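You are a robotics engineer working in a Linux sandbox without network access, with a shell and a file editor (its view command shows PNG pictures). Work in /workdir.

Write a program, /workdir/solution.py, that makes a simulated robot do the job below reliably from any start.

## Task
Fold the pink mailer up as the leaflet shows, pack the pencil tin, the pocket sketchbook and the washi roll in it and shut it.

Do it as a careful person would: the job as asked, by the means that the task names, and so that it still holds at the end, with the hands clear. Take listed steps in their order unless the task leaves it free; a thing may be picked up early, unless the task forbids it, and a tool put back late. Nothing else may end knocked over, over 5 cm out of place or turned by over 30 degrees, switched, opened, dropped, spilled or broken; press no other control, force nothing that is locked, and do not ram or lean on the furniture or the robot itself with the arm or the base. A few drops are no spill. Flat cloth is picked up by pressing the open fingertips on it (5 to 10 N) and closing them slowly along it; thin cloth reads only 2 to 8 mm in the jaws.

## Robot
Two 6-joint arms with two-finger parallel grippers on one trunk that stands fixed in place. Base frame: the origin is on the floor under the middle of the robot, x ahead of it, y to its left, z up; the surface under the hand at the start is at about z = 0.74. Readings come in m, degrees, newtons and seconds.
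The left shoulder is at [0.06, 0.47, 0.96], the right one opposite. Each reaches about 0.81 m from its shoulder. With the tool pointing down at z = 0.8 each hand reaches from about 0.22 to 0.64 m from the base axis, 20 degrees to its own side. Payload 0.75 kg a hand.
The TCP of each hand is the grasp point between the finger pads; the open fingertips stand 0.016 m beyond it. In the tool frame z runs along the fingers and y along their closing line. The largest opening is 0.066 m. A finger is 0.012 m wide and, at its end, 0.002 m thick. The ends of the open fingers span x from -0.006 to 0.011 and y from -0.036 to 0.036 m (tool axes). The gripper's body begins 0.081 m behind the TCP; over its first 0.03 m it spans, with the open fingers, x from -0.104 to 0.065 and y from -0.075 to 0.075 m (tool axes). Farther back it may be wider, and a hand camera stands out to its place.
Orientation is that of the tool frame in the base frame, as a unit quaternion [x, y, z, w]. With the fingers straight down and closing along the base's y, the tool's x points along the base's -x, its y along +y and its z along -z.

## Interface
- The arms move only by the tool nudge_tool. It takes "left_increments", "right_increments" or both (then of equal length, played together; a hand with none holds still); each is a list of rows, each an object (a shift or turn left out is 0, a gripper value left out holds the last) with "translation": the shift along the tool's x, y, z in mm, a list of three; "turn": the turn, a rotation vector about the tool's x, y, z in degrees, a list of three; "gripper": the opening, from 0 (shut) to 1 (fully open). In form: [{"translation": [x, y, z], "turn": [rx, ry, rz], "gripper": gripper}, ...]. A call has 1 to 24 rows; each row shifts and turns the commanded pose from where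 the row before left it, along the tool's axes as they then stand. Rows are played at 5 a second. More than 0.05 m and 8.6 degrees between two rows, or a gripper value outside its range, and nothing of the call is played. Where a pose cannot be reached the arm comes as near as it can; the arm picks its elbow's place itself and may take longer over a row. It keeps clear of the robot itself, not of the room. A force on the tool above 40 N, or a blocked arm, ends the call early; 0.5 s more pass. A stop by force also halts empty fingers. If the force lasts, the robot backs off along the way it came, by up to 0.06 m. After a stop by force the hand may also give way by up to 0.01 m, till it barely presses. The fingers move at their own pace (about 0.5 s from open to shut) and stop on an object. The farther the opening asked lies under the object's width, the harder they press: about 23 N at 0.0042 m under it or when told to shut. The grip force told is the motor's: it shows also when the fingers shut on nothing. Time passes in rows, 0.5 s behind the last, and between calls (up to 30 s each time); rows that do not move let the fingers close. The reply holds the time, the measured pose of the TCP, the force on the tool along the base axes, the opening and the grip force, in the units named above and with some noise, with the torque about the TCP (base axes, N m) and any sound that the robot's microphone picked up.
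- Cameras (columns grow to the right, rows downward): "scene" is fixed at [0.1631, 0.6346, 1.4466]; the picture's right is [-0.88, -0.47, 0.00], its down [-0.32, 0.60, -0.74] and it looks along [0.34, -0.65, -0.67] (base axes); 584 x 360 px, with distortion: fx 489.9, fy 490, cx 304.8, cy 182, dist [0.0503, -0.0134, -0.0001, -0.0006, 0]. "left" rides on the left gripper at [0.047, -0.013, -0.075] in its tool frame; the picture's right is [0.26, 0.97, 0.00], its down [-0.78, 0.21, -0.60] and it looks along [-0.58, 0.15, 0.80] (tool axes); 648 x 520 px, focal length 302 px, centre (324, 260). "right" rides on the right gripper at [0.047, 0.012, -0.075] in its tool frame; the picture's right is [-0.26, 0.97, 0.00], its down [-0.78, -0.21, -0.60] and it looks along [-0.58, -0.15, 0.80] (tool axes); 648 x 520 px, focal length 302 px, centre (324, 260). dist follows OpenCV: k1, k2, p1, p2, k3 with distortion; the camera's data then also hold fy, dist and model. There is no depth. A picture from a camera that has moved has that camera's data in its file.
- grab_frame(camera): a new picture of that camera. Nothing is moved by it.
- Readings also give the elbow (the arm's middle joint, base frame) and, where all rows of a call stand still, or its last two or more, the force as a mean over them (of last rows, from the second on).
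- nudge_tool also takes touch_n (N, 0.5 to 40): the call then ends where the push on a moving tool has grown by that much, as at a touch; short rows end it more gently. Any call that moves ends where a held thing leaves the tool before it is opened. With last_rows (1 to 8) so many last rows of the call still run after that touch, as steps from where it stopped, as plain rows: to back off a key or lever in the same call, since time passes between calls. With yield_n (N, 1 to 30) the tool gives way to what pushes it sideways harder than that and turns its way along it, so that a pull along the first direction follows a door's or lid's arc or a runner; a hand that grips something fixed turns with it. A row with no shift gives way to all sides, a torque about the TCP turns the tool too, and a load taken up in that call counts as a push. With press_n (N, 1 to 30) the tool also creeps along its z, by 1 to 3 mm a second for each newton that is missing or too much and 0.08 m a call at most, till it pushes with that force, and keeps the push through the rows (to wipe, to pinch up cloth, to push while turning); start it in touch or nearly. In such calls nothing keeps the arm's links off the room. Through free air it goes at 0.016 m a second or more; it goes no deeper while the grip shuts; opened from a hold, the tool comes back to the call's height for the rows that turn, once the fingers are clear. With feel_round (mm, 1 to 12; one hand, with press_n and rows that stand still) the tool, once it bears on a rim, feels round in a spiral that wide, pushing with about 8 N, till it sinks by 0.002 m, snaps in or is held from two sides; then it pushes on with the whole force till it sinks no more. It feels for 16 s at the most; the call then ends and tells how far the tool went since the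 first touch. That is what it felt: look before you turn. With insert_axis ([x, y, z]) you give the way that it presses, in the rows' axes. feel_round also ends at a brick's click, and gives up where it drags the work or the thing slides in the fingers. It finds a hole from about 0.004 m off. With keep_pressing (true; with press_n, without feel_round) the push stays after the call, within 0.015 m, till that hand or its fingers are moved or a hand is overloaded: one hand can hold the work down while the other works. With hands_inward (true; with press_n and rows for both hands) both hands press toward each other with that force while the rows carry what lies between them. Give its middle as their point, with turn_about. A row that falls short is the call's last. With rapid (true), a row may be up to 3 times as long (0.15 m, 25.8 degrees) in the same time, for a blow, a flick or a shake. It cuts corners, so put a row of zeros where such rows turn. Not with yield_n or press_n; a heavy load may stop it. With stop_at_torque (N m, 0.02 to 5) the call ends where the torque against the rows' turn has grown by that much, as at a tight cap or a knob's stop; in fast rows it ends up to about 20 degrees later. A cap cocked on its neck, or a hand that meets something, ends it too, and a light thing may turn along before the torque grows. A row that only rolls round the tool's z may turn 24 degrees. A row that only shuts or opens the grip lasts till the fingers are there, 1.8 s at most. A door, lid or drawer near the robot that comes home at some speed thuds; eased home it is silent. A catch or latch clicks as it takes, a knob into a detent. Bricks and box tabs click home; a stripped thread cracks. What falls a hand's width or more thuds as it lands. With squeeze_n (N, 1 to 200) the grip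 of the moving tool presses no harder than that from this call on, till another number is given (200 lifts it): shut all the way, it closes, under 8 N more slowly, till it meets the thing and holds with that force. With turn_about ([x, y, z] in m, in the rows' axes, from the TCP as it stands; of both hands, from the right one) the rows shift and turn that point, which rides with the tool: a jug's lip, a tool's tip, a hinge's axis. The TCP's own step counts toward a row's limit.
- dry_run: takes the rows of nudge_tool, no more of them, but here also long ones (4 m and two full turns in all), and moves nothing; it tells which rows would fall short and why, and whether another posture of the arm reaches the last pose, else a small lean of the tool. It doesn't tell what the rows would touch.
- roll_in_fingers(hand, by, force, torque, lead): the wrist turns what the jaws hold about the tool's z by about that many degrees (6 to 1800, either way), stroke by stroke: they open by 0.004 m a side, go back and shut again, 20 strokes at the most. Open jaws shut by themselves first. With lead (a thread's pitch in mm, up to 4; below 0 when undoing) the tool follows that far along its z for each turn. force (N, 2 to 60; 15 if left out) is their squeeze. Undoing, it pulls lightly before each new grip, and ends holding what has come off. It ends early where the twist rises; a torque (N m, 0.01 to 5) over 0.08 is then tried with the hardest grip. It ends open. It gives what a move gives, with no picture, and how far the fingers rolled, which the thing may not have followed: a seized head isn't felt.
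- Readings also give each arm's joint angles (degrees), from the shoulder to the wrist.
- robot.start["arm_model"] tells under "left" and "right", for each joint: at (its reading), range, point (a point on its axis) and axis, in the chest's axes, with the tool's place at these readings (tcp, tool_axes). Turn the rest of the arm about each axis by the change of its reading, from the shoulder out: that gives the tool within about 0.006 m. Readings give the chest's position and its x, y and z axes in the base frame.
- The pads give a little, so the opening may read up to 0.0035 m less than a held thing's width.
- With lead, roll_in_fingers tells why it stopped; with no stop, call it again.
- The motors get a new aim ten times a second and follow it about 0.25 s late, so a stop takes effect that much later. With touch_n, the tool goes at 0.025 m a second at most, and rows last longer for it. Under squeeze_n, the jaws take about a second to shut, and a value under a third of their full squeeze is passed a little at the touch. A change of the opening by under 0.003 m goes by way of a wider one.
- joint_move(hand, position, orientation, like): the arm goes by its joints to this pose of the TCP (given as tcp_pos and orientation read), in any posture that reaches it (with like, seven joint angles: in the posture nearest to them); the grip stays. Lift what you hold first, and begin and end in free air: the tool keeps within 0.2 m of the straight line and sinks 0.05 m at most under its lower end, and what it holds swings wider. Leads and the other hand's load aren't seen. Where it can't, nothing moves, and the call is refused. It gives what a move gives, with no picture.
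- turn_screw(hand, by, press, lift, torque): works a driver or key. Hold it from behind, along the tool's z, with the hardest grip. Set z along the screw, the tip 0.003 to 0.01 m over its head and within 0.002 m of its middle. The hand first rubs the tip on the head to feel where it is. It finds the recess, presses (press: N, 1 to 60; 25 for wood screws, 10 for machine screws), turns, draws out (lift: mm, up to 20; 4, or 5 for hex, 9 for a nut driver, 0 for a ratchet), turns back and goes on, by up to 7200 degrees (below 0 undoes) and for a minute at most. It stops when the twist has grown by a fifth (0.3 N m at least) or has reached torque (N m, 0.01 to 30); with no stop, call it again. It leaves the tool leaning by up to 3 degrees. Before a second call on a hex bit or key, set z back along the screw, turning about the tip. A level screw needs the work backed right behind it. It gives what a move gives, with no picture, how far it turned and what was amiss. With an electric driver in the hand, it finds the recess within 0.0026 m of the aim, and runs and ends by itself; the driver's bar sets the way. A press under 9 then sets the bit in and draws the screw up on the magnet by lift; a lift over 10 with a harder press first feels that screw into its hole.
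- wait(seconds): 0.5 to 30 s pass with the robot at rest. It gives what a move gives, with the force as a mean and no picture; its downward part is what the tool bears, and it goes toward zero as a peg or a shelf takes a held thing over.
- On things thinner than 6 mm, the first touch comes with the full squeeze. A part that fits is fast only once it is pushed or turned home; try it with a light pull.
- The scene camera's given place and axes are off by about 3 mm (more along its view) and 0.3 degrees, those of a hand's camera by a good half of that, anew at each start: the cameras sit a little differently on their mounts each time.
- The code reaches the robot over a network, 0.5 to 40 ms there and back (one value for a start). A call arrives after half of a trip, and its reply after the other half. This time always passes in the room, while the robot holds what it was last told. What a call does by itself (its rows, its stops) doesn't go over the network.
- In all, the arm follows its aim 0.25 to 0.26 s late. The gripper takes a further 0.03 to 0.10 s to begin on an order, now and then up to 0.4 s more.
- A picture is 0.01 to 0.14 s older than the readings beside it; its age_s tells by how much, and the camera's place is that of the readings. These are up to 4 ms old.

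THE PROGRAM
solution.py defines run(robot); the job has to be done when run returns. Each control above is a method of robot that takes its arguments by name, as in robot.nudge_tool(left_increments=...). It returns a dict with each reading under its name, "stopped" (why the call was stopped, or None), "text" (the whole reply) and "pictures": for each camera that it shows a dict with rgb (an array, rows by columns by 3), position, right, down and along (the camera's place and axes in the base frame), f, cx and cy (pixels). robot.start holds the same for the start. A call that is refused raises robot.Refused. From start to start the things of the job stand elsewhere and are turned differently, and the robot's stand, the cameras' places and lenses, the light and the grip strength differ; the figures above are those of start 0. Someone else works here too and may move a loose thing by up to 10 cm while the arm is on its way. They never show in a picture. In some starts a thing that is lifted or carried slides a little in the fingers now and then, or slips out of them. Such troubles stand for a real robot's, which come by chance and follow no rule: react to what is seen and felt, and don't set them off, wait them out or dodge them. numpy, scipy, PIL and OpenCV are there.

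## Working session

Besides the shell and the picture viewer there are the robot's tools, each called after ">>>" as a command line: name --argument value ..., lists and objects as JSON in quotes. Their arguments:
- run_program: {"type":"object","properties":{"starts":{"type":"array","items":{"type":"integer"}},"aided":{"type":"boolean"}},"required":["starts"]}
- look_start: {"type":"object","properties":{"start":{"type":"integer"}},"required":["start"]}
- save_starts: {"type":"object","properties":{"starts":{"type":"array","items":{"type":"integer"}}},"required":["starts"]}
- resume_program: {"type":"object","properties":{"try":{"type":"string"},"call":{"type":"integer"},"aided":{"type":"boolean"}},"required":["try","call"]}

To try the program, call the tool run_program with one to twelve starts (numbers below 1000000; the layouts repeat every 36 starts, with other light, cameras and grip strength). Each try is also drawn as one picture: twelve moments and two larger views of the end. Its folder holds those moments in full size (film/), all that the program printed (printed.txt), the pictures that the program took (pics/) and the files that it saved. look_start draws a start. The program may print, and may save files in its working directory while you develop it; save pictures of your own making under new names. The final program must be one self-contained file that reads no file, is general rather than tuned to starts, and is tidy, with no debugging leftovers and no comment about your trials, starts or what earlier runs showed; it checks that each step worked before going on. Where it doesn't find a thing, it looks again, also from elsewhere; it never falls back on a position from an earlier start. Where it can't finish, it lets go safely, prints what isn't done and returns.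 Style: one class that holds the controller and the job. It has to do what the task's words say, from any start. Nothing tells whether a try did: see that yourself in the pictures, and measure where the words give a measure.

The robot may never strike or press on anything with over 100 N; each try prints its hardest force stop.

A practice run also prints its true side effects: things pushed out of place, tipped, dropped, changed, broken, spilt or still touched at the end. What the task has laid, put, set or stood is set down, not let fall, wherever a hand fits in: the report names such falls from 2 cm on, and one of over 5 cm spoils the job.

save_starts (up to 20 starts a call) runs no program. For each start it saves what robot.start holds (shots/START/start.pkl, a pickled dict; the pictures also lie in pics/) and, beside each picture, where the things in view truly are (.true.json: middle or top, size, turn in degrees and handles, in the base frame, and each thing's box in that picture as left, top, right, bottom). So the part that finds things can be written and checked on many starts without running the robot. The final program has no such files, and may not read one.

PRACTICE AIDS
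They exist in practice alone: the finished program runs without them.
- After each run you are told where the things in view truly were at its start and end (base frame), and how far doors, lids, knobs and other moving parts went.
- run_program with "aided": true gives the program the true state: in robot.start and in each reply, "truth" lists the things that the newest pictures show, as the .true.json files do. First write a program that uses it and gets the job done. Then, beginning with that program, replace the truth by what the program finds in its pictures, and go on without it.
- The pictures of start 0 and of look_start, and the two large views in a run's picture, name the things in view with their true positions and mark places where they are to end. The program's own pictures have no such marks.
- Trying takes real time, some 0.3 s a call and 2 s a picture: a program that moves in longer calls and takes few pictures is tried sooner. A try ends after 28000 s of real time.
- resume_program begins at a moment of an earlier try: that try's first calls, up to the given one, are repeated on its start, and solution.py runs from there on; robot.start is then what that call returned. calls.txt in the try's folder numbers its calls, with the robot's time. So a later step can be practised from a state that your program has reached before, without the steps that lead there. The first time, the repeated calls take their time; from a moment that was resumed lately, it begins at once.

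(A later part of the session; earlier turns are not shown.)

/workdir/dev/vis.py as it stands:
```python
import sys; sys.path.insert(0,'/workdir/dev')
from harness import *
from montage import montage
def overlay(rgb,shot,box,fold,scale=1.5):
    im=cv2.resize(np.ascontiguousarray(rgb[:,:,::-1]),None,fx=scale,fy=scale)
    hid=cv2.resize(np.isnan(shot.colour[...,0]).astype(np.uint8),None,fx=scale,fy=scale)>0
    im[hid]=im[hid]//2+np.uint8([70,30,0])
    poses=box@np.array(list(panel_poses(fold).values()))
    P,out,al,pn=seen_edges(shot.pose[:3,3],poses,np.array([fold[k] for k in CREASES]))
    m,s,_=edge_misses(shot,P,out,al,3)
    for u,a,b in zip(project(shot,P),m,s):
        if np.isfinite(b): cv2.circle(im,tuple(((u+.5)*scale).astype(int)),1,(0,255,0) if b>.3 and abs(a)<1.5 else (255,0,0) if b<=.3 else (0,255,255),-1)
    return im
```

```bash
cd /workdir; ./o 120_start0 464 530 | cut -c1-170 | grep -v "travel"; echo; ./o 120_start1 | awk '$1>=38 && $1<=160' | cut -c1-200; cat dev/fake.py dev/feas.py
```

```text
464 LOOK 346/1104 (361,46,-87) d(-48,15,4) L=-53(!-50) LWT=86(!82) LIW=94(!97) RFE=78 RBE=99 RLW=19 ROW=68 RWT=75(!46) RIW=83(!2) err 16.3 -1.3 6.3
464 LOOK 988/1093 (361,63,-93) d(-65,15,-3) LWT=86(!82) LIW=94(!97) ROW=51 RWT=38(!46) RIW=11(!2) err -1.1 -1.7 0.1
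464 MARK locking the right wall 1049s rss374
464 plan right 5.0 hold [-81. 0. 67.9] [40.7 0. -91.4]
465 . l 7 F [-3.1 2.8 0.2] ask [0. 0. 0.] tip [-96.3 -2.2 139.8] miss [0.3 -2.2 -1.5] gap 0.1 bias [0.1 -0.1 0.1]
466 . l 3 F [1.1 -1. 1.8] ask [0. 0. 0.] tip [-81.1 -0.4 78.6] miss [2. -0.4 0.9] gap 0.1 bias [0.1 -0.2 0. ]
467 . l 4 F [-1.3 2.4 13.8] ask [0. 0. -8.] tip [-80.6 -1.2 66.2] miss [0.4 -1.2 -1.8] gap 0.1 bias [0.1 -0.2 0. ]
468 . l 1 F [-0.1 1.9 24.7] ask [0. 0. -18.] tip [-80.6 -1.1 66.3] miss [0.4 -1.1 -1.7] gap 0.1 bias [0.1 -0.2 0. ]
469 . r 7 F [-0.1 1.2 2.1] ask [0. 0. 0.] tip [167.6 -2.3 91.4] miss [0.4 -2.8 -3.6] gap 13.3 bias [0.1 0.3 -0.2]
470 . r 2 F [-3.1 -3.2 0.5] ask [0. 0. 0.] tip [138.3 -2.5 72.4] miss [1.2 -3. -2.6] gap 13.3 bias [0. 0.1 -0.3]
471 . r 1 F [0.6 0.2 -3.2] ask [0. 0. 0.] tip [136.4 -0.1 76.5] miss [-0.7 -0.6 1.5] gap 13.3 bias [0. 0.1 -0.3]
472 . r 1 F [-1.7 -2.7 0.7] ask [0. 0. 0.] tip [136.5 1.4 76.7] miss [-0.6 0.9 1.7] gap 13.3 bias [0. 0.1 -0.3]
473 STOP row 19 (right hand): the force on the tool passed its limit at 40 N (the r
473 . r 19 F [0.1 1.9 5.9] ask [-0.1 -1.8 -0.8] tip [54.8 -3.4 69.7] miss [-17.2 -3.6 44.6] gap 34.9 bias [0. 0.1 -0.3]
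473 TROUBLE stopped in row 19 (right hand): the forc
474 . l 3 F [0.1 0. -3.7] ask [0. 0. 0.] tip [-81.1 -1.1 75.1] miss [-1.2 0. -1.1] gap 0.1 bias [0. 0. 0.]
475 . l 3 F [-0.7 -0.3 -2.6] ask [0. 0. 0.] tip [-96.5 -2.1 140.8] miss [-1. -0.9 1.2] gap 0.1 bias [0. 0. 0.]
476 . r 3 F [1.5 3.4 3.9] ask [0. 0. 0.] tip [53.3 -3.3 71.6] miss [-1.5 0.1 1.9] gap 48.4 bias [0. 0. 0.]
477 . r 8 F [0.1 -0.8 -3.1] ask [0. 0. 0.] tip [60.2 -12.3 136.4] miss [0.6 1.6 -2.3] gap 48.5 bias [0. 0. 0.]
478 . l 5 F [0.2 -0.2 -3. ] ask [0. 0. 0.] tip [-105.7 15.6 221.9] miss [-1.4 -0.2 -1.9] gap 65.9 bias [0. 0. 0.]
479 . r 4 F [2.8 6.4 0.4] ask [0. 0. 0.] tip [83. -45.9 217.9] miss [0. 2.7 -2. ] gap 66.2 bias [0. 0. 0.]
482 LOOK 1221/1371 (361,68,-94) d(-5,0,-1) LWT=85(!82) LIW=94(!97) ROW=51 RWT=55(!49) RIW=-2(!3) err -1.5 -1.8 -0.5
482 MARK locking the right wall 1078s rss374
482 plan right 5.0 hold [-81. 0. 67.9] [40.7 0. -91.4]
483 . l 5 F [0.1 0.3 1.6] ask [0. 0. 0.] tip [-97.8 -0.1 140.1] miss [-1.2 -0.1 -1.2] gap 0.0 bias [0.1 -0. -0.1]
484 . l 3 F [1.2 -0.6 2.3] ask [0. 0. 0.] tip [-83.9 -1.3 78.5] miss [-0.8 -1.3 0.8] gap 0.0 bias [0.1 -0.1 -0.1]
485 . l 4 F [0.7 -0.1 10.1] ask [0. 0. -8.] tip [-84.3 -2.2 64.6] miss [-3.3 -2.2 -3.4] gap 0.0 bias [0.1 -0.1 -0.1]
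486 . l 1 F [3.3 -1.6 20.2] ask [0. 0. -18.] tip [-84.3 -2. 64.5] miss [-3.3 -2. -3.5] gap 0.0 bias [0.1 -0.1 -0.1]
487 . r 8 F [0.8 -0.4 1.7] ask [0. 0. 0.] tip [165. 11.8 90.4] miss [-0.1 3.2 -3.8] gap 12.6 bias [0.1 -0.2 0.1]
488 . r 2 F [-2.7 -2.8 2.2] ask [0. 0. 0.] tip [135.8 5.4 73. ] miss [0.7 -3.1 -1.2] gap 12.6 bias [0.2 -0.5 0.3]
489 . r 1 F [-1.7 -2.5 2. ] ask [0. 0. 0.] tip [134.5 7.9 74.2] miss [-0.6 -0.6 0. ] gap 12.6 bias [0.2 -0.5 0.3]
490 STOP row 20 (right hand): the force on the tool passed its limit at 40 N (the r
490 . r 20 F [2.5 4.7 4.7] ask [-0.1 -1.8 -0.8] tip [54.3 5.2 69.5] miss [-17.7 -3. 44.4] gap 36.9 bias [0.2 -0.5 0.3]
490 TROUBLE stopped in row 20 (right hand): the forc
491 . l 3 F [0.7 0.6 -4.2] ask [0. 0. 0.] tip [-86. -1.9 72. ] miss [-0.4 1. -1.1] gap 0.0 bias [0. 0. 0.]
492 . l 3 F [0.2 -1. -2.9] ask [0. 0. 0.] tip [-99.9 -4.2 135.8] miss [1.1 -1.6 -0.7] gap 0.0 bias [0. 0. 0.]
493 . r 3 F [-1.7 -0.3 3.6] ask [0. 0. 0.] tip [54.5 5.1 70.9] miss [0.2 -0.1 1.4] gap 47.5 bias [0. 0. 0.]
494 . r 8 F [1.2 0.4 -2.8] ask [0. 0. 0.] tip [61.2 -5.5 134.7] miss [2.4 -0.1 -3.8] gap 47.5 bias [0. 0. 0.]
495 . l 5 F [0.4 0. -2.7] ask [0. 0. 0.] tip [-105.6 14.9 222.6] miss [-1.3 -0.8 -1.3] gap 66.1 bias [0. 0. 0.]
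496 . r 7 F [4.7 4.8 -0.4] ask [0. 0. 0.] tip [116.6 -4.5 213.4] miss [2.3 1.3 -1.6] gap 65.8 bias [0. 0. 0.]
499 LOOK 1227/1391 (361,73,-96) d(-5,-1,-2) LWT=85(!82) LIW=94(!97) ROW=52 RWT=58(!51) RIW=-5(!3) err -0.5 -2.0 0.0
499 AGAIN locking the right wall: stopped in row 2
500 . l 4 F [3.6 -4.5 0.2] ask [0. 0. 0.] tip [-90.2 -34.2 219.7] miss [1.7 2.7 -0.5] gap 66.1 bias [0. 0. -0.1]
501 . r 2 F [3.4 4.2 -0.1] ask [0. 0. 0.] tip [115.9 -7. 213.7] miss [1.6 -1.1 -1.3] gap 65.8 bias [0.1 0. -0.1]
504 LOOK 1069/1210 (361,73,-96) d(0,-0,0) LWT=85(!82) LIW=94(!97) RWT=59(!51) RIW=-6(!3) err -0.4 -2.1 0.1
504 MARK locking the right wall 1118s rss374
504 plan right 5.0 hold [-81. 0. 67.9] [40.7 0. -91.4]
505 . l 7 F [-3.5 2.4 0.4] ask [0. 0. 0.] tip [-96.5 1.1 138.9] miss [0.1 1.1 -2.4] gap 0.4 bias [0.1 -0.2 0.1]
506 . l 3 F [1.5 -0.8 2.6] ask [0. 0. 0.] tip [-84.7 -0.6 78.8] miss [-1.6 -0.6 1.1] gap 0.4 bias [0.1 -0.3 0.1]
507 . l 4 F [0.4 0.2 11.5] ask [0. 0. -8.] tip [-83.7 -1.9 64.9] miss [-2.7 -1.9 -3. ] gap 0.4 bias [0.1 -0.3 0.1]
508 . l 1 F [-0.1 1.6 23.4] ask [0. 0. -18.] tip [-85.2 -1.9 64.9] miss [-4.2 -1.9 -3. ] gap 0.4 bias [0.1 -0.3 0.1]
509 . r 6 F [0.5 1.1 3.2] ask [0. 0. 0.] tip [164.5 0.5 93.3] miss [2.3 0.5 -1.4] gap 12.5 bias [0.1 0. -0.3]
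510 . r 2 F [-3. -2.8 2.1] ask [0. 0. 0.] tip [134.8 -2.5 74.8] miss [2.6 -2.6 0.1] gap 12.5 bias [0.2 0. -0.3]
511 . r 1 F [-2.3 -3. 1.5] ask [0. 0. 0.] tip [132. -0.5 74.9] miss [-0.2 -0.6 0.2] gap 12.5 bias [0.2 0. -0.3]
512 STOP row 17 (right hand): the force on the tool passed its limit at 40 N (the r
512 . r 17 F [2.7 4.4 4.6] ask [-0.2 -1.7 -0.8] tip [51.2 -5.9 69.5] miss [-20.8 -6.1 44.4] gap 34.1 bias [0.2 0. -0.3]
512 TROUBLE stopped in row 17 (right hand): the forc
513 . l 3 F [0.3 0.1 -3.8] ask [0. 0. 0.] tip [-86.2 -2. 73.2] miss [-1. 0.4 -0.8] gap 0.4 bias [0. 0. 0.]
514 . l 3 F [-0.2 0. -3.3] ask [0. 0. 0.] tip [-101. -3.4 136.4] miss [-0.5 -1.4 -1. ] gap 0.4 bias [0. 0. 0.]
515 . r 3 F [0. 1. 2.5] ask [0. 0. 0.] tip [50.7 -6.9 70.5] miss [-0.5 -1. 1. ] gap 47.9 bias [0. 0. 0.]
516 . r 7 F [0.9 0.8 -4.2] ask [0. 0. 0.] tip [59.3 -15.3 134.3] miss [3. 1.2 -4.1] gap 48.1 bias [0. 0. 0.]
517 . l 5 F [-0.2 -0.8 -2.5] ask [0. 0. 0.] tip [-105.4 17.3 224.4] miss [-1.1 1.5 0.5] gap 65.9 bias [0. 0. 0.]
518 . r 7 F [5.1 5.8 -0.2] ask [0. 0. 0.] tip [118.3 -6.5 212.8] miss [3.9 -0.6 -2.2] gap 66.0 bias [0. 0. 0.]
521 LOOK 1195/1362 (361,77,-97) d(-4,-0,-1) LWT=85(!82) LIW=94(!97) ROW=52 RWT=61(!54) RIW=-5(!3) err -0.2 -1.8 -0.3
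521 MARK locking the right wall 1149s rss374
521 plan right 5.0 hold [-81. 0. 67.9] [40.7 0. -91.4]
522 . l 5 F [0.2 -0.2 2.1] ask [0. 0. 0.] tip [-96.7 -1.1 139.7] miss [-0.1 -1.1 -1.6] gap 0.2 bias [0.1 -0. 0.1]
523 . l 3 F [1.3 -1.1 2.2] ask [0. 0. 0.] tip [-83.6 -1. 77.4] miss [-0.5 -1. -0.3] gap 0.2 bias [0.1 -0.1 0. ]
524 . l 4 F [1.7 -0.2 12.6] ask [0. 0. -8.] tip [-81.5 -1.9 66.3] miss [-0.5 -1.9 -1.6] gap 0.2 bias [0.1 -0.1 0. ]
525 . l 1 F [-0.2 0.2 23.4] ask [0. 0. -18.] tip [-82.5 -1.9 66.3] miss [-1.5 -1.9 -1.7] gap 0.2 bias [0.1 -0.1 0. ]
526 . r 6 F [1.7 1.2 1.9] ask [0. 0. 0.] tip [162.6 0.4 91.7] miss [1.7 0.3 -2.9] gap 12.7 bias [0.1 0.1 -0.4]
527 . r 2 F [-2.9 -3.3 1.4] ask [0. 0. 0.] tip [131.6 -0.3 74.3] miss [0.6 -0.4 -0.3] gap 12.7 bias [0.2 0.1 -0.4]
528 STOP row 17 (right hand): the force on the tool passed its limit at 40 N (the r
528 . r 17 F [0.7 4.8 4.6] ask [-0.2 -1.7 -0.8] tip [53.8 -4.9 68.8] miss [-18.2 -5.1 43.7] gap 34.4 bias [0.2 0.1 -0.4]
528 TROUBLE stopped in row 17 (right hand): the forc
529 . l 3 F [-0.2 -0.6 -2.8] ask [0. 0. 0.] tip [-82.4 -1.3 75.5] miss [-0.2 0.5 -0.5] gap 0.2 bias [0. 0. 0.]
530 . l 3 F [0.8 -0.2 -3.5] ask [0. 0. 0.] tip [-98.8 -1. 139.2] miss [-1.1 0.9 -0.2] gap 0.2 bias [0. 0. 0.]

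44 frame [0.5 -0.3] -0.3
44 survey 0.0 186.5 554.7 [555.3 159.6] 97.8
44 MARK STAGE raise the front and back walls 96s rss172
44 MARK folding the front wall 96s rss172
52 carried 18 60.2 [0.9 -1.4 1.2]
61 LOOK 669/701 (331,-150,-0) d(1,-0,0) FW=18 err -0.1 0.6 0.3
61 place [270. -110.]
61 MARK 134s rss172
61 slide right 2 3.5 {'front wall': (90.0)} [-30.9 0. -95.1]
67 pinched 2.4 [1.4 -0.4 3.4]
75 LOOK 793/852 (316,-208,-31) d(20,16,-1) FW=44 LFE=1(!25) err -0.3 1.1 0.2
75 MARK 171s rss172
75 slide right 1 4.8 {'front wall': (90.0)} [-53. 0. -84.8]
81 pinched 2.5 [2.4 0.7 1.6]
89 LOOK 756/795 (312,-206,-41) d(2,3,0) FW=45 LFE=1(!26) err -0.9 0.9 -0.0
89 MARK folding the right inner wall 212s rss172
95 carried 18 60.8 [2. -1.5 2.2]
102 LOOK 765/813 (315,-205,-41) d(1,3,-1) LFE=1(!23) RIW=17 err -0.6 0.9 -0.2
102 place [270. -110.]
102 MARK 238s rss172
102 slide right 3 3.8 {'right inner wall': (42.0)} [-70.9 30.9 -63.4]
108 pinched 2.0 [-0.5 1.5 -1.3]
116 LOOK 752/856 (296,-159,-66) d(3,2,-0) FW=44 LFE=1(!23) RIW=20 err -1.0 0.8 0.0
116 MARK 273s rss172
116 slide right 6 6 {'right inner wall': (42.0)} [-73.5 0. -67.8]
122 pinched 2.3 [-0.4 0.9 0.5]
130 LOOK 696/898 (275,-110,-91) d(-0,5,-1) FW=42(!46) LFE=1(!23) RIW=20 err -0.5 -0.5 -0.0
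130 MARK folding the left inner wall 308s rss172
140 carried 18 57.5 [2.8 0.2 -0.3]
148 LOOK 742/963 (276,-113,-90) d(3,1,1) LFE=1(!23) LIW=14(!18) err -0.4 -0.6 -0.1
148 MARK folding the right lid wing 346s rss172
156 carried 18 50.2 [5.9 1.7 -0.5]
import sys; sys.path.insert(0,'/workdir/dev')
from harness import *
class FakeRobot:
    def __init__(s,n=29):
        s.start=pickle.load(open(f'/workdir/shots/{n}/start.pkl','rb')); s.o={k:v for k,v in s.start.items() if k not in('pictures','truth','text')}; s.o['stopped']=None; s.o['text']=''; s.calls=0; s.rows=0
        s.T={h:frame(Rotation.from_quat(s.o[h+'_orientation']).as_matrix(),np.array(s.o[h+'_tcp_pos'])*1000) for h in HANDS}
    def nudge_tool(s,**a):
        s.calls+=1
        for h in HANDS:
            for r in a.get(h+'_increments',[]):
                s.rows+=1
                assert norm(r.get('translation',[0,0,0]))<=50 and norm(r.get('turn',[0,0,0]))<=8.6
                s.T[h]=s.T[h]@frame(spin(r.get('turn',[0,0,0]),1),r.get('translation',[0,0,0]))
                if 'gripper' in r: s.o[h+'_finger_gap']=max(r['gripper']*.066,.06*('squeeze_n' in a))
            q=inverse(h,s.T[h]); s.o[h+'_joint angles']=np.insert(q,2,0); s.o[h+'_tcp_pos']=s.T[h][:3,3]/1000; s.o[h+'_orientation']=Rotation.from_matrix(s.T[h][:3,:3]).as_quat()
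        return dict(s.o)
    def wait(s,seconds): return dict(s.o)
class Off(Packer):
    quiet=('braced','lid','rolled','released','press','pinched','closed','carried','pressed','slid','travel','tool')
    def __init__(s,box,**fold):
        super().__init__(FakeRobot()); s.box=box; s.t=time.time()
        s.bias={h:np.zeros(6) for h in HANDS}
        s.set(**fold)
    def set(s,**fold):
        for k in CREASES:
            if ab(k) in fold: s.fold[k]=float(fold[ab(k)])
    def say(s,*a):
        if isinstance(a[0],list): return
        if a[0]=='travel' and a[2]<5 or a[0] not in s.quiet: print(*[round(float(x),1) if isinstance(x,float) else x for x in a],f'({time.time()-s.t:.1f}s)'); s.t=time.time()
    def peek(s,*a): return ''
    def miss(s,h): return np.zeros(3)
    def explain(s,hand,ways,touched):
        out=[]
        for w in ways:
            fold={**s.fold,**w.fold}; P=panel_poses(fold); q=inverse(hand,s.box@w.pose)
            t=[(s.reach(hand,w.pose[None],w.gap)[0],'reach%s'%np.minimum(q-LIMITS[0],LIMITS[1]-q).argmin())]
            if s.holding==OTHER[hand]: t.append((hand_distance(w.pose,w.gap,s.arm_points(s.holding,s.here(s.holding)))-4,'hand'))
            for n in CREASES:
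                c=apply(P[n],panel_points(n)); c=c[c[:,2]>5]
                t.append((hand_distance(w.pose,w.gap,c,BODY)-5,'B'+ab(n)))
                if n not in touched: t.append((hand_distance(w.pose,w.gap,c,FINGERS)+2,'F'+ab(n)))
            out.append('%.0f:%s'%min(t))
        print('   ',' '.join(out),ways[1].pose[:3,2].round(2)*100,ways[-2].pose[:3,2].round(2)*100,ways[1].pose[:3,0].round(1))
    def roomiest(s,hand,strokes,touched):
        strokes=list(strokes)
        try: w=super().roomiest(hand,strokes,touched)
        except Halt:
            s.explain(hand,max(strokes,key=lambda k:s.clearance(hand,k,touched)),touched); raise
        if s.clearance(hand,w,touched)<3: s.explain(hand,w,touched)
        return w
from fake import *
import multiprocessing as mp
class F(Off):
    def say(s,*a):
        if a[0]=='room': s.rooms.append(a[3])
        if a[0]=='plan': s.rooms.append(a[2])
        if a[0] in('hold','seat'): s.rooms.append(a[1])
        if a[0]=='nip': s.rooms.append(a[2])
    def explain(s,*a): pass
    def mark(s): pass
    def travel(s,hand,to): s.goal[hand]=s.box@to.pose; s.gap[hand]=to.gap
    def move(s,h,w,*a,**k): s.goal[h]=s.box@w[-1].pose; s.gap[h]=w[-1].gap
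    def settle(s,*a): pass
    def opening(s,h): return 60
    def route(s,hand,*a):
        r=super().route(hand,*a); s.rooms.append(s.reach(hand,r,0).min()); return r
P=dict(LIW=20,RIW=20,RLW=18)
E=dict(P,FW=57,BW=57,LFE=85,LBE=85,RFE=85,RBE=85)
def left(s):
    s.brace('right','front'); s.set(FW=72); s.brace('right','back'); s.set(BW=70); s.brace('right',*ENDS); s.open_lid('left',-100); s.set(L=-45)
    s.roll_over('left',()); s.pinch_and_press('left')
def right(s):
    s.lift('right','right outer wall','right inner wall',[(214,-20)],100,[(-81,0,66)],1.5,16); s.set(ROW=48,RWT=3)
    s.roll_over('right',[(-81,y,66) for y in (0,-20,20)]); s.pinch_and_press('right')
def lid(s):
    s.hold_lid('left'); s.bend('right','tuck flap','tuck flap',[243],140); s.fold_wing('right'); s.fold_wing('left')
def close(s):
    s.lower_lid('right'); s.set(L=21); s.tuck('right')
LW=dict(E,FW=83,BW=83,L=-45,LOW=90,LWT=84,LIW=96,LFE=90,LBE=90,RFE=90,RBE=90)
RW=dict(LW,ROW=90,RWT=80,RIW=100)
ST={'nipL':({},lambda s:s.start('left inner wall')),
 'nipR':({},lambda s:s.start('right inner wall')),
 'nipW':({},lambda s:s.start('right lid wing')),
 'back1':(P,lambda s:s.lift('right','back wall','right lid wing',[(103,196.5)],108,[(-20,0),(-40,0),(-60,0),(-60,-25)],1.5)),
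 'nipF':(dict(P,BW=66),lambda s:s.start('front wall')),
 'front':(dict(P,BW=66,FW=16),lambda s:s.lift('right','front wall','front wall',[(24,-114.3),(44,-114.3),(62,-114.3)],144,[(-25,30),(-45,30),(-60,25),(-100,20)],3,22)),
 'back2':(dict(P,BW=40,L=2),lambda s:s.bend_back_wall()),
 **{'ear'+h[0]+e[0]:(dict(P,BW=57 if h=='right' else 67,L=6,RLW=26,FW=62 if h=='right' else 72),lambda s,h=h,e=e:s.swing(h,e)) for h in HANDS for e in('front','back')},
 'over':(dict(E,LOW=89,LWT=70,LIW=106,L=-45,FW=88,BW=88),lambda s:s.roll_over('left',())),
 'liftL':(E,lambda s:s.lift('left','left outer wall','left inner wall',[(-214,-20)],100,[(20,0),(40,0),(0,0)],1.5,16)),'left':(dict(E,LOW=48,LWT=3),left),'again':(dict(E,LOW=50,LWT=30,LIW=70,L=-45,FW=88,BW=88),lambda s:s.roll_over('left',())),'right':(LW,right),'lid':(RW,lid),'close':(dict(RW,LLW=95,RLW=90,TF=70),close)}
def one(a):
    name,p=a; s=F(planar(*p[:3]),**ST[name][0]); s.rear=(*p,np.inf)[3]; s.rooms=[]; t=time.time()
    try: ST[name][1](s); e=''
    except Halt as x: e='X'
    return ','.join('%.0f'%r for r in s.rooms)+e, time.time()-t
if __name__=='__main__':
    names=sys.argv[1].split(','); poses=eval(sys.argv[2])
    with mp.Pool(2) as pool: R=pool.map(one,[(n,p) for p in poses for n in names],1)
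    print(names,['%.1f'%np.mean([r[1] for r in R[i::len(names)]]) for i in range(len(names))])
    for i,p in enumerate(poses): print(*p,':',' | '.join(r[0] for r in R[i*len(names):][:len(names)]))
```

View /workdir/shots/15/pics/000_scene.png

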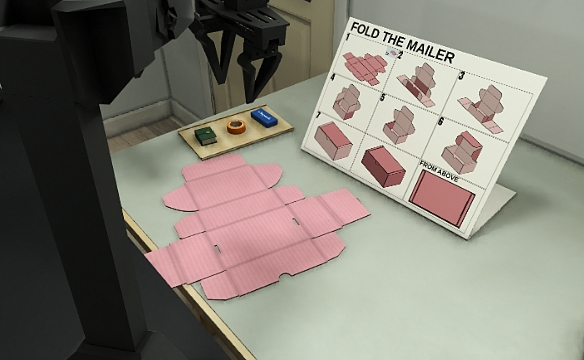

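```bash
cd /workdir; ./o 120_start1 52 76 | cut -c1-200; ls runs/120_start1/ runs/120_start1/film | head -40; cat dev/show.py; cd dev; python show.py 120_start1 3 1 59,60,61,73,74,75
```

```text
52 . r 15 F [-1.1 -3.5 18. ] ask [0. 0. -18.] tip [30.9 -82. 16.9] miss [0.9 -1.4 1.2] gap 60.2 bias [-0.1 0.2 -0. ]
52 carried 18 60.2 [0.9 -1.4 1.2]
53 . r 4 F [0.8 0.2 0.4] ask [0. 0. 0.] tip [31.7 -83.3 17.8] miss [1.7 -2.7 2.1] gap 65.4 bias [-0.1 0.2 -0. ]
54 . r 3 F [-0.2 -1.3 -3.8] ask [0. 0. 0.] tip [31.7 -80.3 75.4] miss [1.7 0.2 -0.3] gap 66.2 bias [-0.1 0.2 -0. ]
54 travel right 40 14 28
55 . r 24 F [4.6 2.3 0.6] ask [0. 0. 0.] tip [8.1 -167.7 241.5] miss [11.5 12.2 -22.5] gap 66.2 bias [-0.1 0.2 -0. ]
56 . r 5 F [2.2 1.9 -0.4] ask [0. 0. 0.] tip [-4.1 -179.9 263.8] miss [-0.7 0. -0.2] gap 66.2 bias [-0.1 0.2 -0. ]
56 travel left 29 14 15
57 . l 16 F [-1.4 3.3 0.9] ask [0. 0. 0.] tip [-113.3 44.5 220.2] miss [-2. 0.4 1.3] gap 65.9 bias [0.1 -0. 0. ]
57 travel right 32 14 8
58 . r 9 F [-6.5 -1.8 -0.5] ask [0. 0. 0.] tip [97.1 -74.9 198.1] miss [1.7 -1.5 -2.4] gap 66.2 bias [-0.1 0.2 -0. ]
61 LOOK 669/701 (331,-150,-0) d(1,-0,0) FW=18 err -0.1 0.6 0.3
61 place [270. -110.]
61 MARK 134s rss172
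61 slide right 2 3.5 {'front wall': (90.0)} [-30.9 0. -95.1]
61 travel left 33 14 14
62 . l 17 F [4.2 -2.6 0.4] ask [0. 0. 0.] tip [-8.2 479.7 264.5] miss [-0.3 -0.6 0.5] gap 65.9 bias [0. -0. 0.]
62 travel right 35 14 6
63 . r 7 F [4.2 -0.6 -2.8] ask [0. 0. 0.] tip [22.9 -120.6 71.7] miss [-1. -0.6 -1.2] gap 29.8 bias [-0.1 0.1 -0. ]
64 . r 2 F [-3. -0.5 2.5] ask [0. 0. 0.] tip [23.3 -120.4 25. ] miss [-0.5 -0.4 -2.9] gap 29.8 bias [-0.1 0.1 -0. ]
65 . r 1 F [3.5 0.4 -3.4] ask [0. 0. 0.] tip [25. -120.1 28. ] miss [1.2 -0.1 0.1] gap 29.8 bias [-0.1 0.1 -0. ]
66 . r 3 F [-3.5 -1.3 3. ] ask [0. 0. 0.] tip [23.7 -87.7 18.8] miss [-0.2 -0. 1.2] gap 29.8 bias [-0.1 0.1 -0. ]
67 . r 7 F [3.6 1.4 -3.4] ask [0. 0. 0.] tip [25.3 -84.5 36.2] miss [1.4 -0.4 3.4] gap 2.4 bias [-0.1 0.1 -0. ]
67 pinched 2.4 [1.4 -0.4 3.4]
68 . r 18 F [7.3 1.4 -1.5] ask [0. 0. 0.] tip [-38.8 -120.3 50.6] miss [6.4 -2. 3.2] gap 2.4 bias [-0.1 0.1 -0. ]
69 . r 13 F [-0.6 0.8 2.4] ask [0. 0. 0.] tip [20.7 -83.3 32.1] miss [-3.2 0.1 0.5] gap 30.7 bias [-0.1 0.1 -0. ]
70 . r 4 F [0.4 0.7 -4.3] ask [0. 0. 0.] tip [24. -106.8 101.7] miss [0.2 0.4 1. ] gap 30.7 bias [-0.1 0.1 -0. ]
70 travel left 35 14 15
71 . l 18 F [-1.4 8.2 -1.3] ask [0. 0. 0.] tip [-131.9 32.3 205. ] miss [-0.8 -0.3 -0.9] gap 65.9 bias [0. 0. 0.]
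71 travel right 35 14 7
72 . r 8 F [-4.2 -0.3 -0.2] ask [0. 0. 0.] tip [96.7 -55.1 207.8] miss [0.2 1.1 -1.5] gap 66.2 bias [-0.1 0.1 -0. ]
75 LOOK 793/852 (316,-208,-31) d(20,16,-1) FW=44 LFE=1(!25) err -0.3 1.1 0.2
75 MARK 171s rss172
75 slide right 1 4.8 {'front wall': (90.0)} [-53. 0. -84.8]
75 travel left 39 14 15
76 . l 18 F [4. -2.8 0.2] ask [0. 0. 0.] tip [-270.6 467.8 265.3] miss [-1.5 1.7 1.3] gap 65.9 bias [-0. 0. -0.]
76 travel right 38 14 6
runs/120_start1/:
calls.txt
film
film.png
log.pkls
out.txt
pics
printed.txt
solution.py
state0.pkl
state102.pkl
state116.pkl
state130.pkl
state148.pkl
state163.pkl
state180.pkl
state197.pkl
state211.pkl
state230.pkl
state245.pkl
state268.pkl
state282.pkl
state298.pkl
state317.pkl
state338.pkl
state352.pkl
state369.pkl
state384.pkl
state400.pkl
state44.pkl
state61.pkl
state75.pkl
state89.pkl

runs/120_start1/film:
00_0s.png
01_43s.png
02_90s.png
03_138s.png
04_199s.png
from vis import *
# show.py RUN cols scale n,n,n [o] : o = overlay the state that followed
log=read_log(sys.argv[1])
ns=[int(x) for x in sys.argv[4].split(',')] if sys.argv[4]!='all' else [r['n'] for r in log]
rs=[r for r in log if r['n'] in ns]
ims=[np.ascontiguousarray(picture(r)['rgb'][:,:,::-1]) for r in rs]
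montage(ims,int(sys.argv[2]),'/workdir/view/a.png',float(sys.argv[3]),[f"{r['n']} {r['cam']}" for r in rs])
if len(sys.argv)>5: print(' '.join(f"{r['n']}{r['cam'][0]}" for r in log))
```

View /workdir/view/a.png

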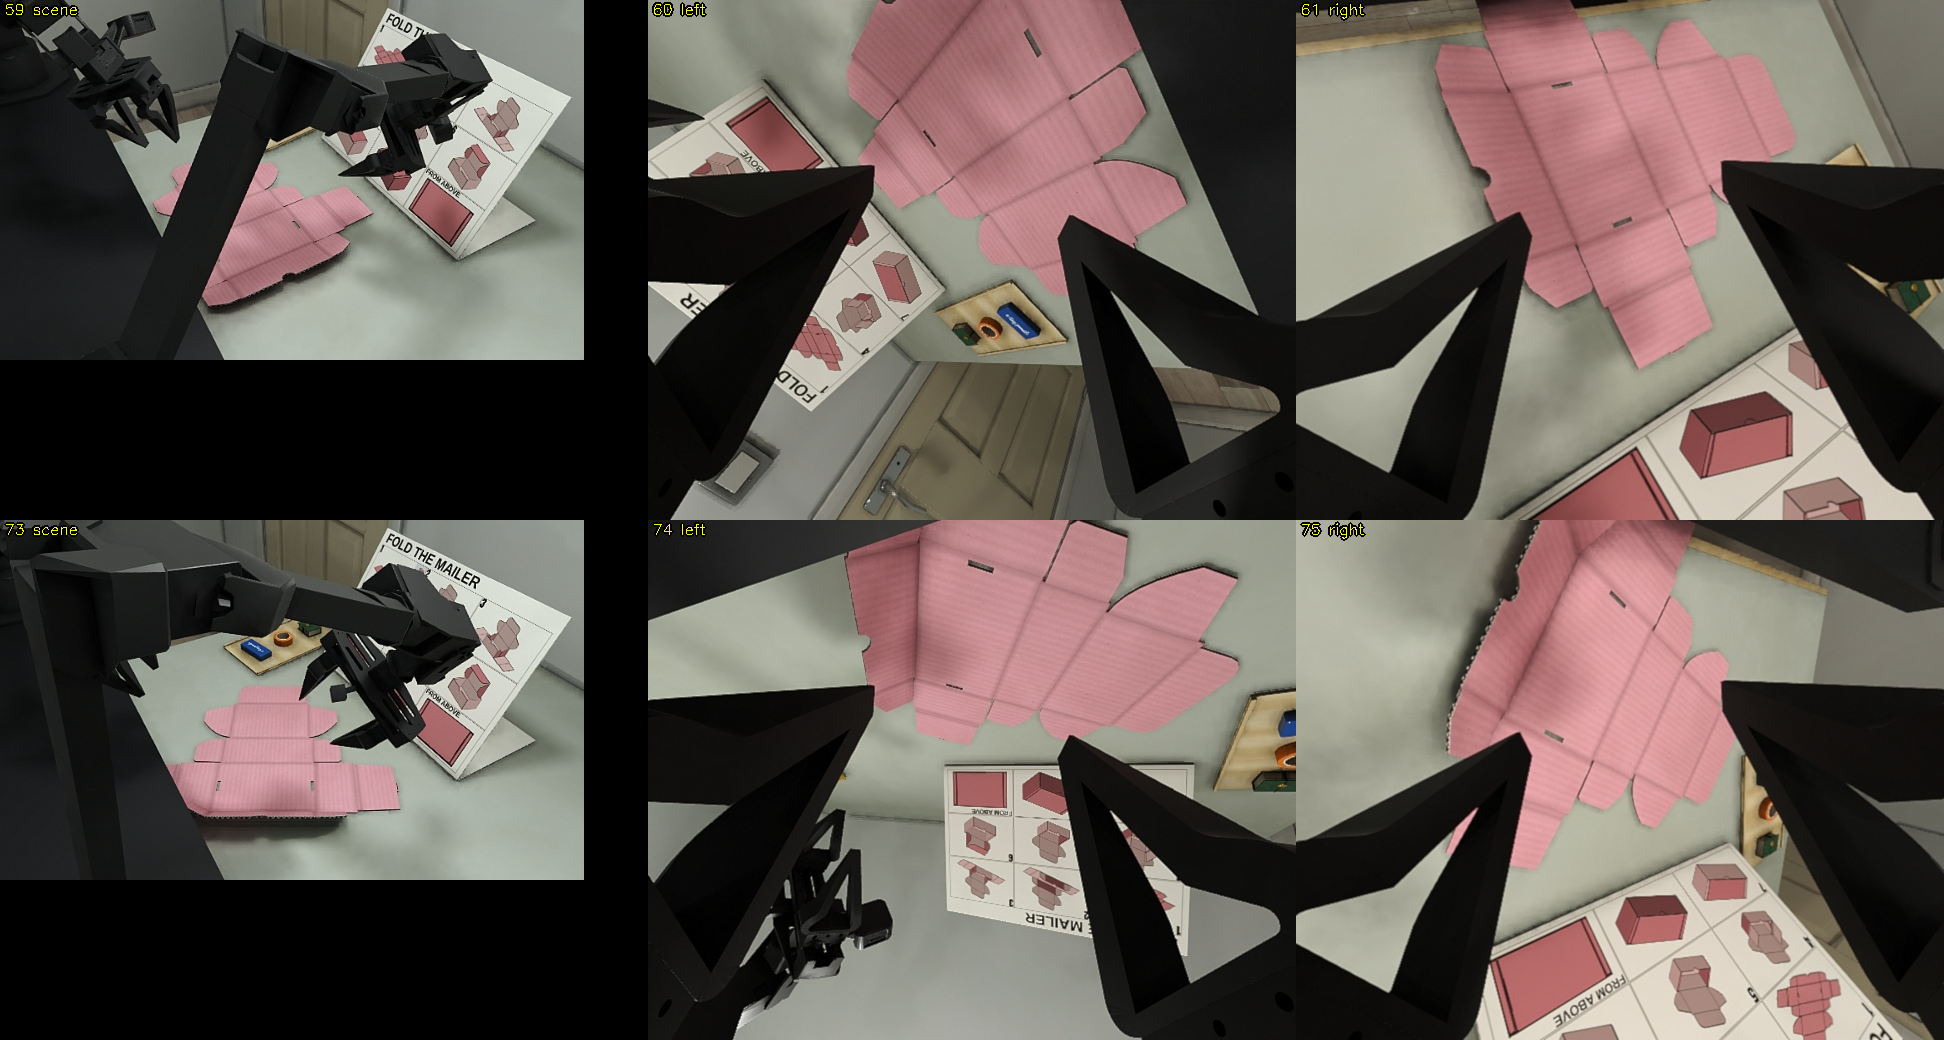

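```bash
cd /workdir; cat src/a_geom.py
```

```text
"""Folds the roll-end mailer, packs it and shuts it. Lengths are in mm, angles in degrees, forces in N.

Box frame: origin under the middle of the base, x to the right side wall, y to the lid, z up.
"""
import contextlib
import functools
import itertools
import re
from collections import namedtuple

import cv2
import numpy as np
from scipy.optimize import least_squares
from scipy.spatial import ConvexHull
from scipy.spatial.transform import Rotation

inv, norm = np.linalg.inv, np.linalg.norm
X, Y, Z = np.eye(3)
Halt = RuntimeError

# ---------------------------------------------------------------- the robot

HANDS = ('left', 'right')
OTHER = {'left': 'right', 'right': 'left'}
SIDE = {'left': -1, 'right': 1}
SHOULDER = {'left': np.array([60., 470, 960]), 'right': np.array([60., -470, 960])}
SENSE = {'left': np.array([-1., 1, 1, -1, 1, -1]), 'right': np.ones(6)}
UPPER_ARM, BEND, FOREARM, HAND = np.hypot(300, 60), np.arctan2(60, 300), 300., 199.7
LIMITS = np.array([[-170, -100, 36, -168, 14, -166], [170, 68, 172, 168, 121, 166]], float)
DEAD_BAND = np.array([.1, .81, .39, .14, .15, .17])
STIFFNESS = np.array([1150, 4600, 4000, 900, 1100, 200.])  # N mm a degree
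TIP, OPEN = np.array([4., 0, 16]), 66.
TABLE, PLATFORM = 740., (170., 833.)


def unit(v):
    return np.asarray(v, float) / norm(v)


def spin(axis, angle):
    return cv2.Rodrigues(np.asarray(axis, float) * np.radians(angle))[0]


def rotvec(R):
    return Rotation.from_matrix(R).as_rotvec(degrees=True)


def frame(R=np.eye(3), p=0):
    T = np.eye(4)
    T[:3, :3], T[:3, 3] = R, p
    return T


def planar(x, y, yaw, z=TABLE):
    return frame(spin(Z, yaw), [x, y, z])


def heading(v):
    return np.degrees(np.arctan2(v[1], v[0]))


def wrap(angle, period=360):
    return (angle + period / 2) % period - period / 2


def apply(T, points):
    """Points moved by a pose, or by each of a stack of poses."""
    return np.asarray(points, float) @ T[..., :3, :3].swapaxes(-1, -2) + (T[:3, 3] if T.ndim == 2 else T[:, None, :3, 3])


def between(A, B, t):
    return frame(A[:3, :3] @ spin(rotvec(A[:3, :3].T @ B[:3, :3]), t), A[:3, 3] + (B[:3, 3] - A[:3, 3]) * t)


def apart(A, B):
    """Distance and angle between two poses."""
    return norm(A[:3, 3] - B[:3, 3]), np.degrees(np.arccos(np.clip((np.sum(A[:3, :3] * B[:3, :3]) - 1) / 2, -1, 1)))


def pointing(azimuth, tilt):
    """The direction that is tilt off straight down, toward azimuth."""
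    a, t = np.radians([azimuth, tilt])
    return np.array([np.sin(t) * np.cos(a), np.sin(t) * np.sin(a), -np.cos(t)])


def aim(along, closing):
    z = unit(along)
    y = unit(closing - z * np.dot(closing, z))
    return np.stack([np.cross(y, z), y, z], 1)


def basic(k, angle):
    R = np.eye(3)
    i, j = (k + 1) % 3, (k + 2) % 3
    R[i, i] = R[j, j] = np.cos(angle)
    R[j, i] = np.sin(angle)
    R[i, j] = -R[j, i]
    return R


def chain(hand, q):
    """Joint axes, a point on each, and the tool's pose."""
    a = np.radians(q) * SENSE[hand]
    turret = basic(2, a[0])
    elbow = SHOULDER[hand] + turret @ basic(1, a[1]) @ [60, 0, 300]
    fore = turret @ basic(1, a[1] + a[2] - np.pi / 2)
    wrist = elbow + fore[:, 0] * FOREARM
    rolled = fore @ basic(0, a[3])
    last = rolled @ basic(1, a[4]) @ basic(0, a[5])
    axes = np.array([Z, turret[:, 1], turret[:, 1], fore[:, 0], rolled[:, 1], last[:, 0]]) * SENSE[hand][:, None]
    points = np.array([SHOULDER[hand], SHOULDER[hand], elbow, wrist, wrist, wrist])
    return axes, points, frame(last @ basic(1, np.pi / 2), wrist + last[:, 0] * HAND)


def forward(hand, q):
    return chain(hand, q)[2]


def inverse(hand, T):
    """Joint angles for a tool pose or a stack of them; out of reach the elbow comes out straight, beyond LIMITS."""
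    x, y, z, p = T[..., :3, :].T
    w = (p.T - z.T * HAND - SHOULDER[hand]).T
    bend = np.arccos(np.clip(((w * w).sum(0) - UPPER_ARM ** 2 - FOREARM ** 2) / (2 * UPPER_ARM * FOREARM), -1, 1))
    a0, a2 = np.arctan2(w[1], w[0]), bend + BEND
    a1 = (np.arctan2(np.hypot(w[0], w[1]), w[2]) - BEND
          - np.arctan2(FOREARM * np.sin(bend), UPPER_ARM + FOREARM * np.cos(bend)))

    def along_forearm(v, pitch=a1 + a2):
        return (v[0] * np.cos(a0) + v[1] * np.sin(a0)) * np.sin(pitch) + v[2] * np.cos(pitch)

    wrist = (np.arctan2(z[1] * np.cos(a0) - z[0] * np.sin(a0), along_forearm(z, a1 + a2 + np.pi / 2)),
             np.arccos(np.clip(along_forearm(z), -1, 1)), np.arctan2(along_forearm(y), -along_forearm(x)))
    return np.degrees([a0, a1, a2, *wrist]).T * SENSE[hand]


def tip_jacobian(hand, q):
    axes, points, T = chain(hand, q)
    return np.cross(axes, apply(T, TIP) - points).T


def sag(hand, q):
    """How far the joints give way under the part of the arm's weight that the motors leave to them."""
    axes, points, T = chain(hand, q)
    moments = 8.8 * (points[2] - points) * (np.arange(6) < 2)[:, None] + 4.6 * (points[3] - points) + 1.4 * (T[:3, 3] - points)
    return -np.cross(axes, moments)[:, 2] / STIFFNESS


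def corners(xs, ys, zs):
    return np.array(list(itertools.product(xs, ys, zs)), float)


@functools.lru_cache(None)
def gripper(gap):
    """The hand as convex parts, the two fingers first: for each its planes and points along its edges."""
    g = gap / 2
    shapes = [np.r_[corners((-1.5, 9.5), (s * g, s * (g + 2.5)), (16,)),
                    corners((-27, 29), (s * (g + 4), s * (g + 25)), (-45, -72))] for s in (1, -1)]
    shapes += [corners((-26, 28), (-75, 75), (-99, -73)), corners((-34, 34), (-32, 32), (-230, -80)),
               corners((-110, -35), (-24, 24), (-137, -95)), corners((30, 63), (-26, 26), (-97, -68))]
    parts = []
    for shape in shapes:
        planes = np.unique(ConvexHull(shape).equations.round(5), axis=0)
        lies = np.abs(shape @ planes[:, :3].T + planes[:, 3]) < .01
        edges = [np.linspace(shape[i], shape[j], int(norm(shape[i] - shape[j]) / 16) + 2)
                 for i, j in itertools.combinations(range(len(shape)), 2) if (lies[i] & lies[j]).sum() >= 2]
        parts.append((planes, np.unique(np.concatenate(edges).round(2), axis=0)))
    return parts


FINGERS, BODY = slice(2), slice(2, None)


def hand_points(T, gap, parts=slice(None)):
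    return apply(T, np.concatenate([points for _, points in gripper(round(gap))[parts]]))


def hand_distance(T, gap, cloud, parts=slice(None)):
    """For a pose or each of a stack, how far the points of a cloud stay from the hand; below 0 inside it."""
    if T.ndim == 2:
        return hand_distance(T[None], gap, cloud, parts)[0]
    if not len(T):
        return np.zeros(0)
    if len(T) > 64:
        return np.concatenate([hand_distance(T[i:i + 64], gap, cloud, parts) for i in range(0, len(T), 64)])
    back, least = inv(T), np.full(len(T), 40.)
    for planes, points in gripper(round(gap))[parts]:
        span = apply(T, points[::3]).reshape(-1, 3)
        near = cloud[((cloud > span.min(0) - 55) & (cloud < span.max(0) + 55)).all(1)]
        heights = (planes @ back).astype(np.float32) @ np.c_[near, np.ones(len(near))].T.astype(np.float32)
        least = np.minimum(least, heights.max(1).min(1, initial=40))
    return least


def thinned(cloud, cell):
    return cloud[np.unique((cloud / cell).round() @ [1e6, 1e3, 1], return_index=True)[1]]


# ---------------------------------------------------------------- the mailer

Panel = namedtuple('Panel', 'parent hinge out outline')
CARD = 3.
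KEEPS = .57  # the share of a fold that the card keeps


def blank():
    """The panels of the flat blank: parent, a point of the crease, the way out from it, and the outline."""
    def both(half):
        return half + [(-x, y) for x, y in half[::-1]]

    def placed(outline, sx, sy=1):
        return [(x * sx, y * sy) for x, y in outline]

    ear = [(80, 54.5), (123, 54.5), (127.1, 58), (127.1, 96.3), (102.7, 110.7), (80, 112.4)]
    wing = [(72, 116), (84, 119.3), (97.3, 126.6), (112.4, 140.7), (125.8, 159), (125.8, 188.3), (72, 207.7)]
    panels = {'base': (None, (0, 0), Y, both([(83.2, -51.5), (83.2, 51.5)])),
              'front wall': ('base', (0, -51.5), -Y, both([(80, -51.5), (80, -114.3)])),
              'back wall': ('base', (0, 51.5), Y, both([(80, 51.5), (80, 114.6)])),
              'lid': ('back wall', (0, 114.6), Y, both([(72, 114.6), (72, 214.4)])),
              'tuck flap': ('lid', (0, 214.4), Y, both([(67.3, 214.4), (67.3, 252), (64.4, 261), (57.7, 267.3), (49, 270.5)]))}
    for side, s in SIDE.items():
        for name, parent, x, outline in (
                ('front ear', 'front wall', 80, placed(ear, s, -1)),
                ('back ear', 'back wall', 80, placed(ear, s)),
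                ('lid wing', 'lid', 72, placed(wing, s)),
                ('outer wall', 'base', 83.2, placed([(83.2, -53), (146.4, -53), (146.4, 53), (83.2, 53)], s)),
                ('wall top', f'{side} outer wall', 146.4, placed([(146.4, -48.5), (153.1, -48.7), (153.1, 48.7), (146.4, 48.5)], s)),
                ('inner wall', f'{side} wall top', 153.1, placed([(153.1, -48.7), (214, -45.9), (214, 45.9), (153.1, 48.7)], s))):
            panels[f'{side} {name}'] = (parent, (x * s, 0), X * s, outline)
    return {name: Panel(parent, np.array([*hinge, CARD / 2]), out, np.array(outline, float))
            for name, (parent, hinge, out, outline) in panels.items()}


PANELS = blank()
CREASES = list(PANELS)[1:]
ENDS, WALLS = ('front', 'back'), ('front wall', 'back wall')
SIDE_WALL = ('outer wall', 'wall top', 'inner wall', 'front ear', 'back ear')
EDGES = {'front wall': [(30, -114.3), (-30, -114.3)], 'right lid wing': [(125.8, 174)],
         **{f'{side} inner wall': [(214 * s, 0), (214 * s, 22), (214 * s, -22)] for side, s in SIDE.items()}}  # where flaps are taken
LID = ('lid', 'tuck flap', 'left lid wing', 'right lid wing')


def by_fold(function):
    """Remembers what a function gave for the latest crease angles."""
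    cached = functools.lru_cache(400)(lambda angles, *more: function(dict(zip(CREASES, angles)), *more))
    return lambda fold, *more: cached(tuple(fold[name] for name in CREASES), *more)


@by_fold
def panel_poses(fold):
    """For each panel the map from the flat blank into the box frame."""
    poses = {'base': np.eye(4)}
    for name in CREASES:
        panel = PANELS[name]
        R = spin((panel.out[1], -panel.out[0], 0), fold[name])
        poses[name] = poses[panel.parent] @ frame(R, panel.hinge - R @ panel.hinge)
    return poses


@functools.lru_cache(None)
def panel_points(name):
    outline = PANELS[name].outline
    rim = [np.linspace(a, b, int(norm(a - b) / 5) + 2)[:-1] for a, b in zip(outline, np.roll(outline, -1, 0))]
    grid = corners(*[np.arange(lo, hi, 11) for lo, hi in zip(outline.min(0), outline.max(0))], [1])
    points = np.concatenate(rim + [grid[(grid @ ConvexHull(outline).equations.T).max(1) < -3, :2]])
    return np.c_[points, np.full(len(points), CARD / 2)]


@by_fold
def card_points(fold, without=()):
    """Points of the panels that stand clear of the table."""
    poses = panel_poses(fold)
    points = np.concatenate([apply(poses[name], panel_points(name)) for name in CREASES if name not in without])
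    return points[points[:, 2] > 5]


def widened(cloud, by):
    """A cloud with a margin, which may differ from point to point."""
    return np.concatenate([cloud + step * by for step in np.r_[np.eye(3), -np.eye(3)]])


@by_fold
def card_shell(fold):
    """The panels with a margin that grows with the height, as the doubt about their place does."""
    points = card_points(fold)
    return thinned(np.r_[points, widened(points, np.clip(points[:, 2:] / 5 - 10, 0, 14))], 7)


Way = namedtuple('Way', 'pose gap force fold')


def way(tip, R, gap=0., finger=0, force=(0, 0, 0), fold=None):
    """A waypoint in the box frame, by the tip of one finger (1, -1) or the point between the tips (0)."""
    return Way(frame(R, tip - R @ (TIP + Y * finger * gap / 2)), gap, np.array(force, float), fold or {})


def shifted(w, by):
    return w._replace(pose=frame(p=by) @ w.pose, force=np.zeros(3))


def drawn_back(w, far):
    return shifted(w, unit(Z - w.pose[:3, 2]) * far)


TURNS = np.array([frame(aim(pointing(azimuth, tilt), spin(Z, azimuth + roll) @ X))
                  for tilt, azimuth, roll in itertools.product(range(10, 65, 9), range(0, 360, 12), range(0, 360, 30))])

SKIN = np.concatenate([np.linspace((x0, y * 2.5, 16), (x1, y * 29, -45), 30) for x0, x1 in ((-1.5, -27), (9.5, 29)) for y in (1, -1)])


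def against(name, T, point, spread):
    """The poses in which shut fingers touch the outer face of a panel that lies at T, or its edge, near a point of it."""
    local = frame(T[:3, :3].T) @ TURNS
    local = local[local[:, 2, 2] > -.4]
    local[:, :3, 3] = [*point, 0] - local[:, :3, :3] @ TIP
    skin, sides = apply(local, SKIN), ConvexHull(PANELS[name].outline).equations
    height = np.where((skin[..., :2] @ sides[:, :2].T + sides[:, 2]).max(2) < 0, skin[..., 2], -np.inf)
    local[:, 2, 3] -= height.max(1)
    return T @ local[norm(skin[np.arange(len(skin)), height.argmax(1), :2] - point, axis=1) < spread]


def sole(R, gap=0.):
    """How far the lowest corner of a fingertip (of both, if shut) lies under the tip's middle."""
    return 5 * abs(R[2, 0]) + (0 if gap else 2.5 * abs(R[2, 1]))


@functools.lru_cache(None)
def patch(name, x, y):
    """Dense points of a panel's outer face round one of its points."""
    outline = PANELS[name].outline
    rim = [np.linspace(a, b, int(norm(a - b) / 1.5) + 2) for a, b in zip(outline, np.roll(outline, -1, 0))]
    grid = corners(*[np.arange(-21, 22, 1.5) + c for c in (x, y)], [1])
    points = np.concatenate(rim + [grid[(grid @ ConvexHull(outline).equations.T).max(1) < 0, :2]])
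    return np.c_[points, np.zeros(len(points))]


def touching(w, cloud, away, finger=0):
    """The waypoint moved along away till its finger (0: both) just touches the cloud."""
    local, along = (cloud - w.pose[:3, 3]) @ w.pose[:3, :3], away @ w.pose[:3, :3]
    shifts = []
    for planes, _ in gripper(round(w.gap))[{1: slice(1), -1: slice(1, 2), 0: FINGERS}[finger]]:
        rate = planes[:, :3] @ along + 1e-9
        t = (local @ planes[:, :3].T + planes[:, 3]) / rate
        enter, leave = t[:, rate > 0].max(1), t[:, rate < 0].min(1)
        shifts += list(leave[enter <= leave])
    return w._replace(pose=frame(p=away * max(shifts, default=0)) @ w.pose)
```

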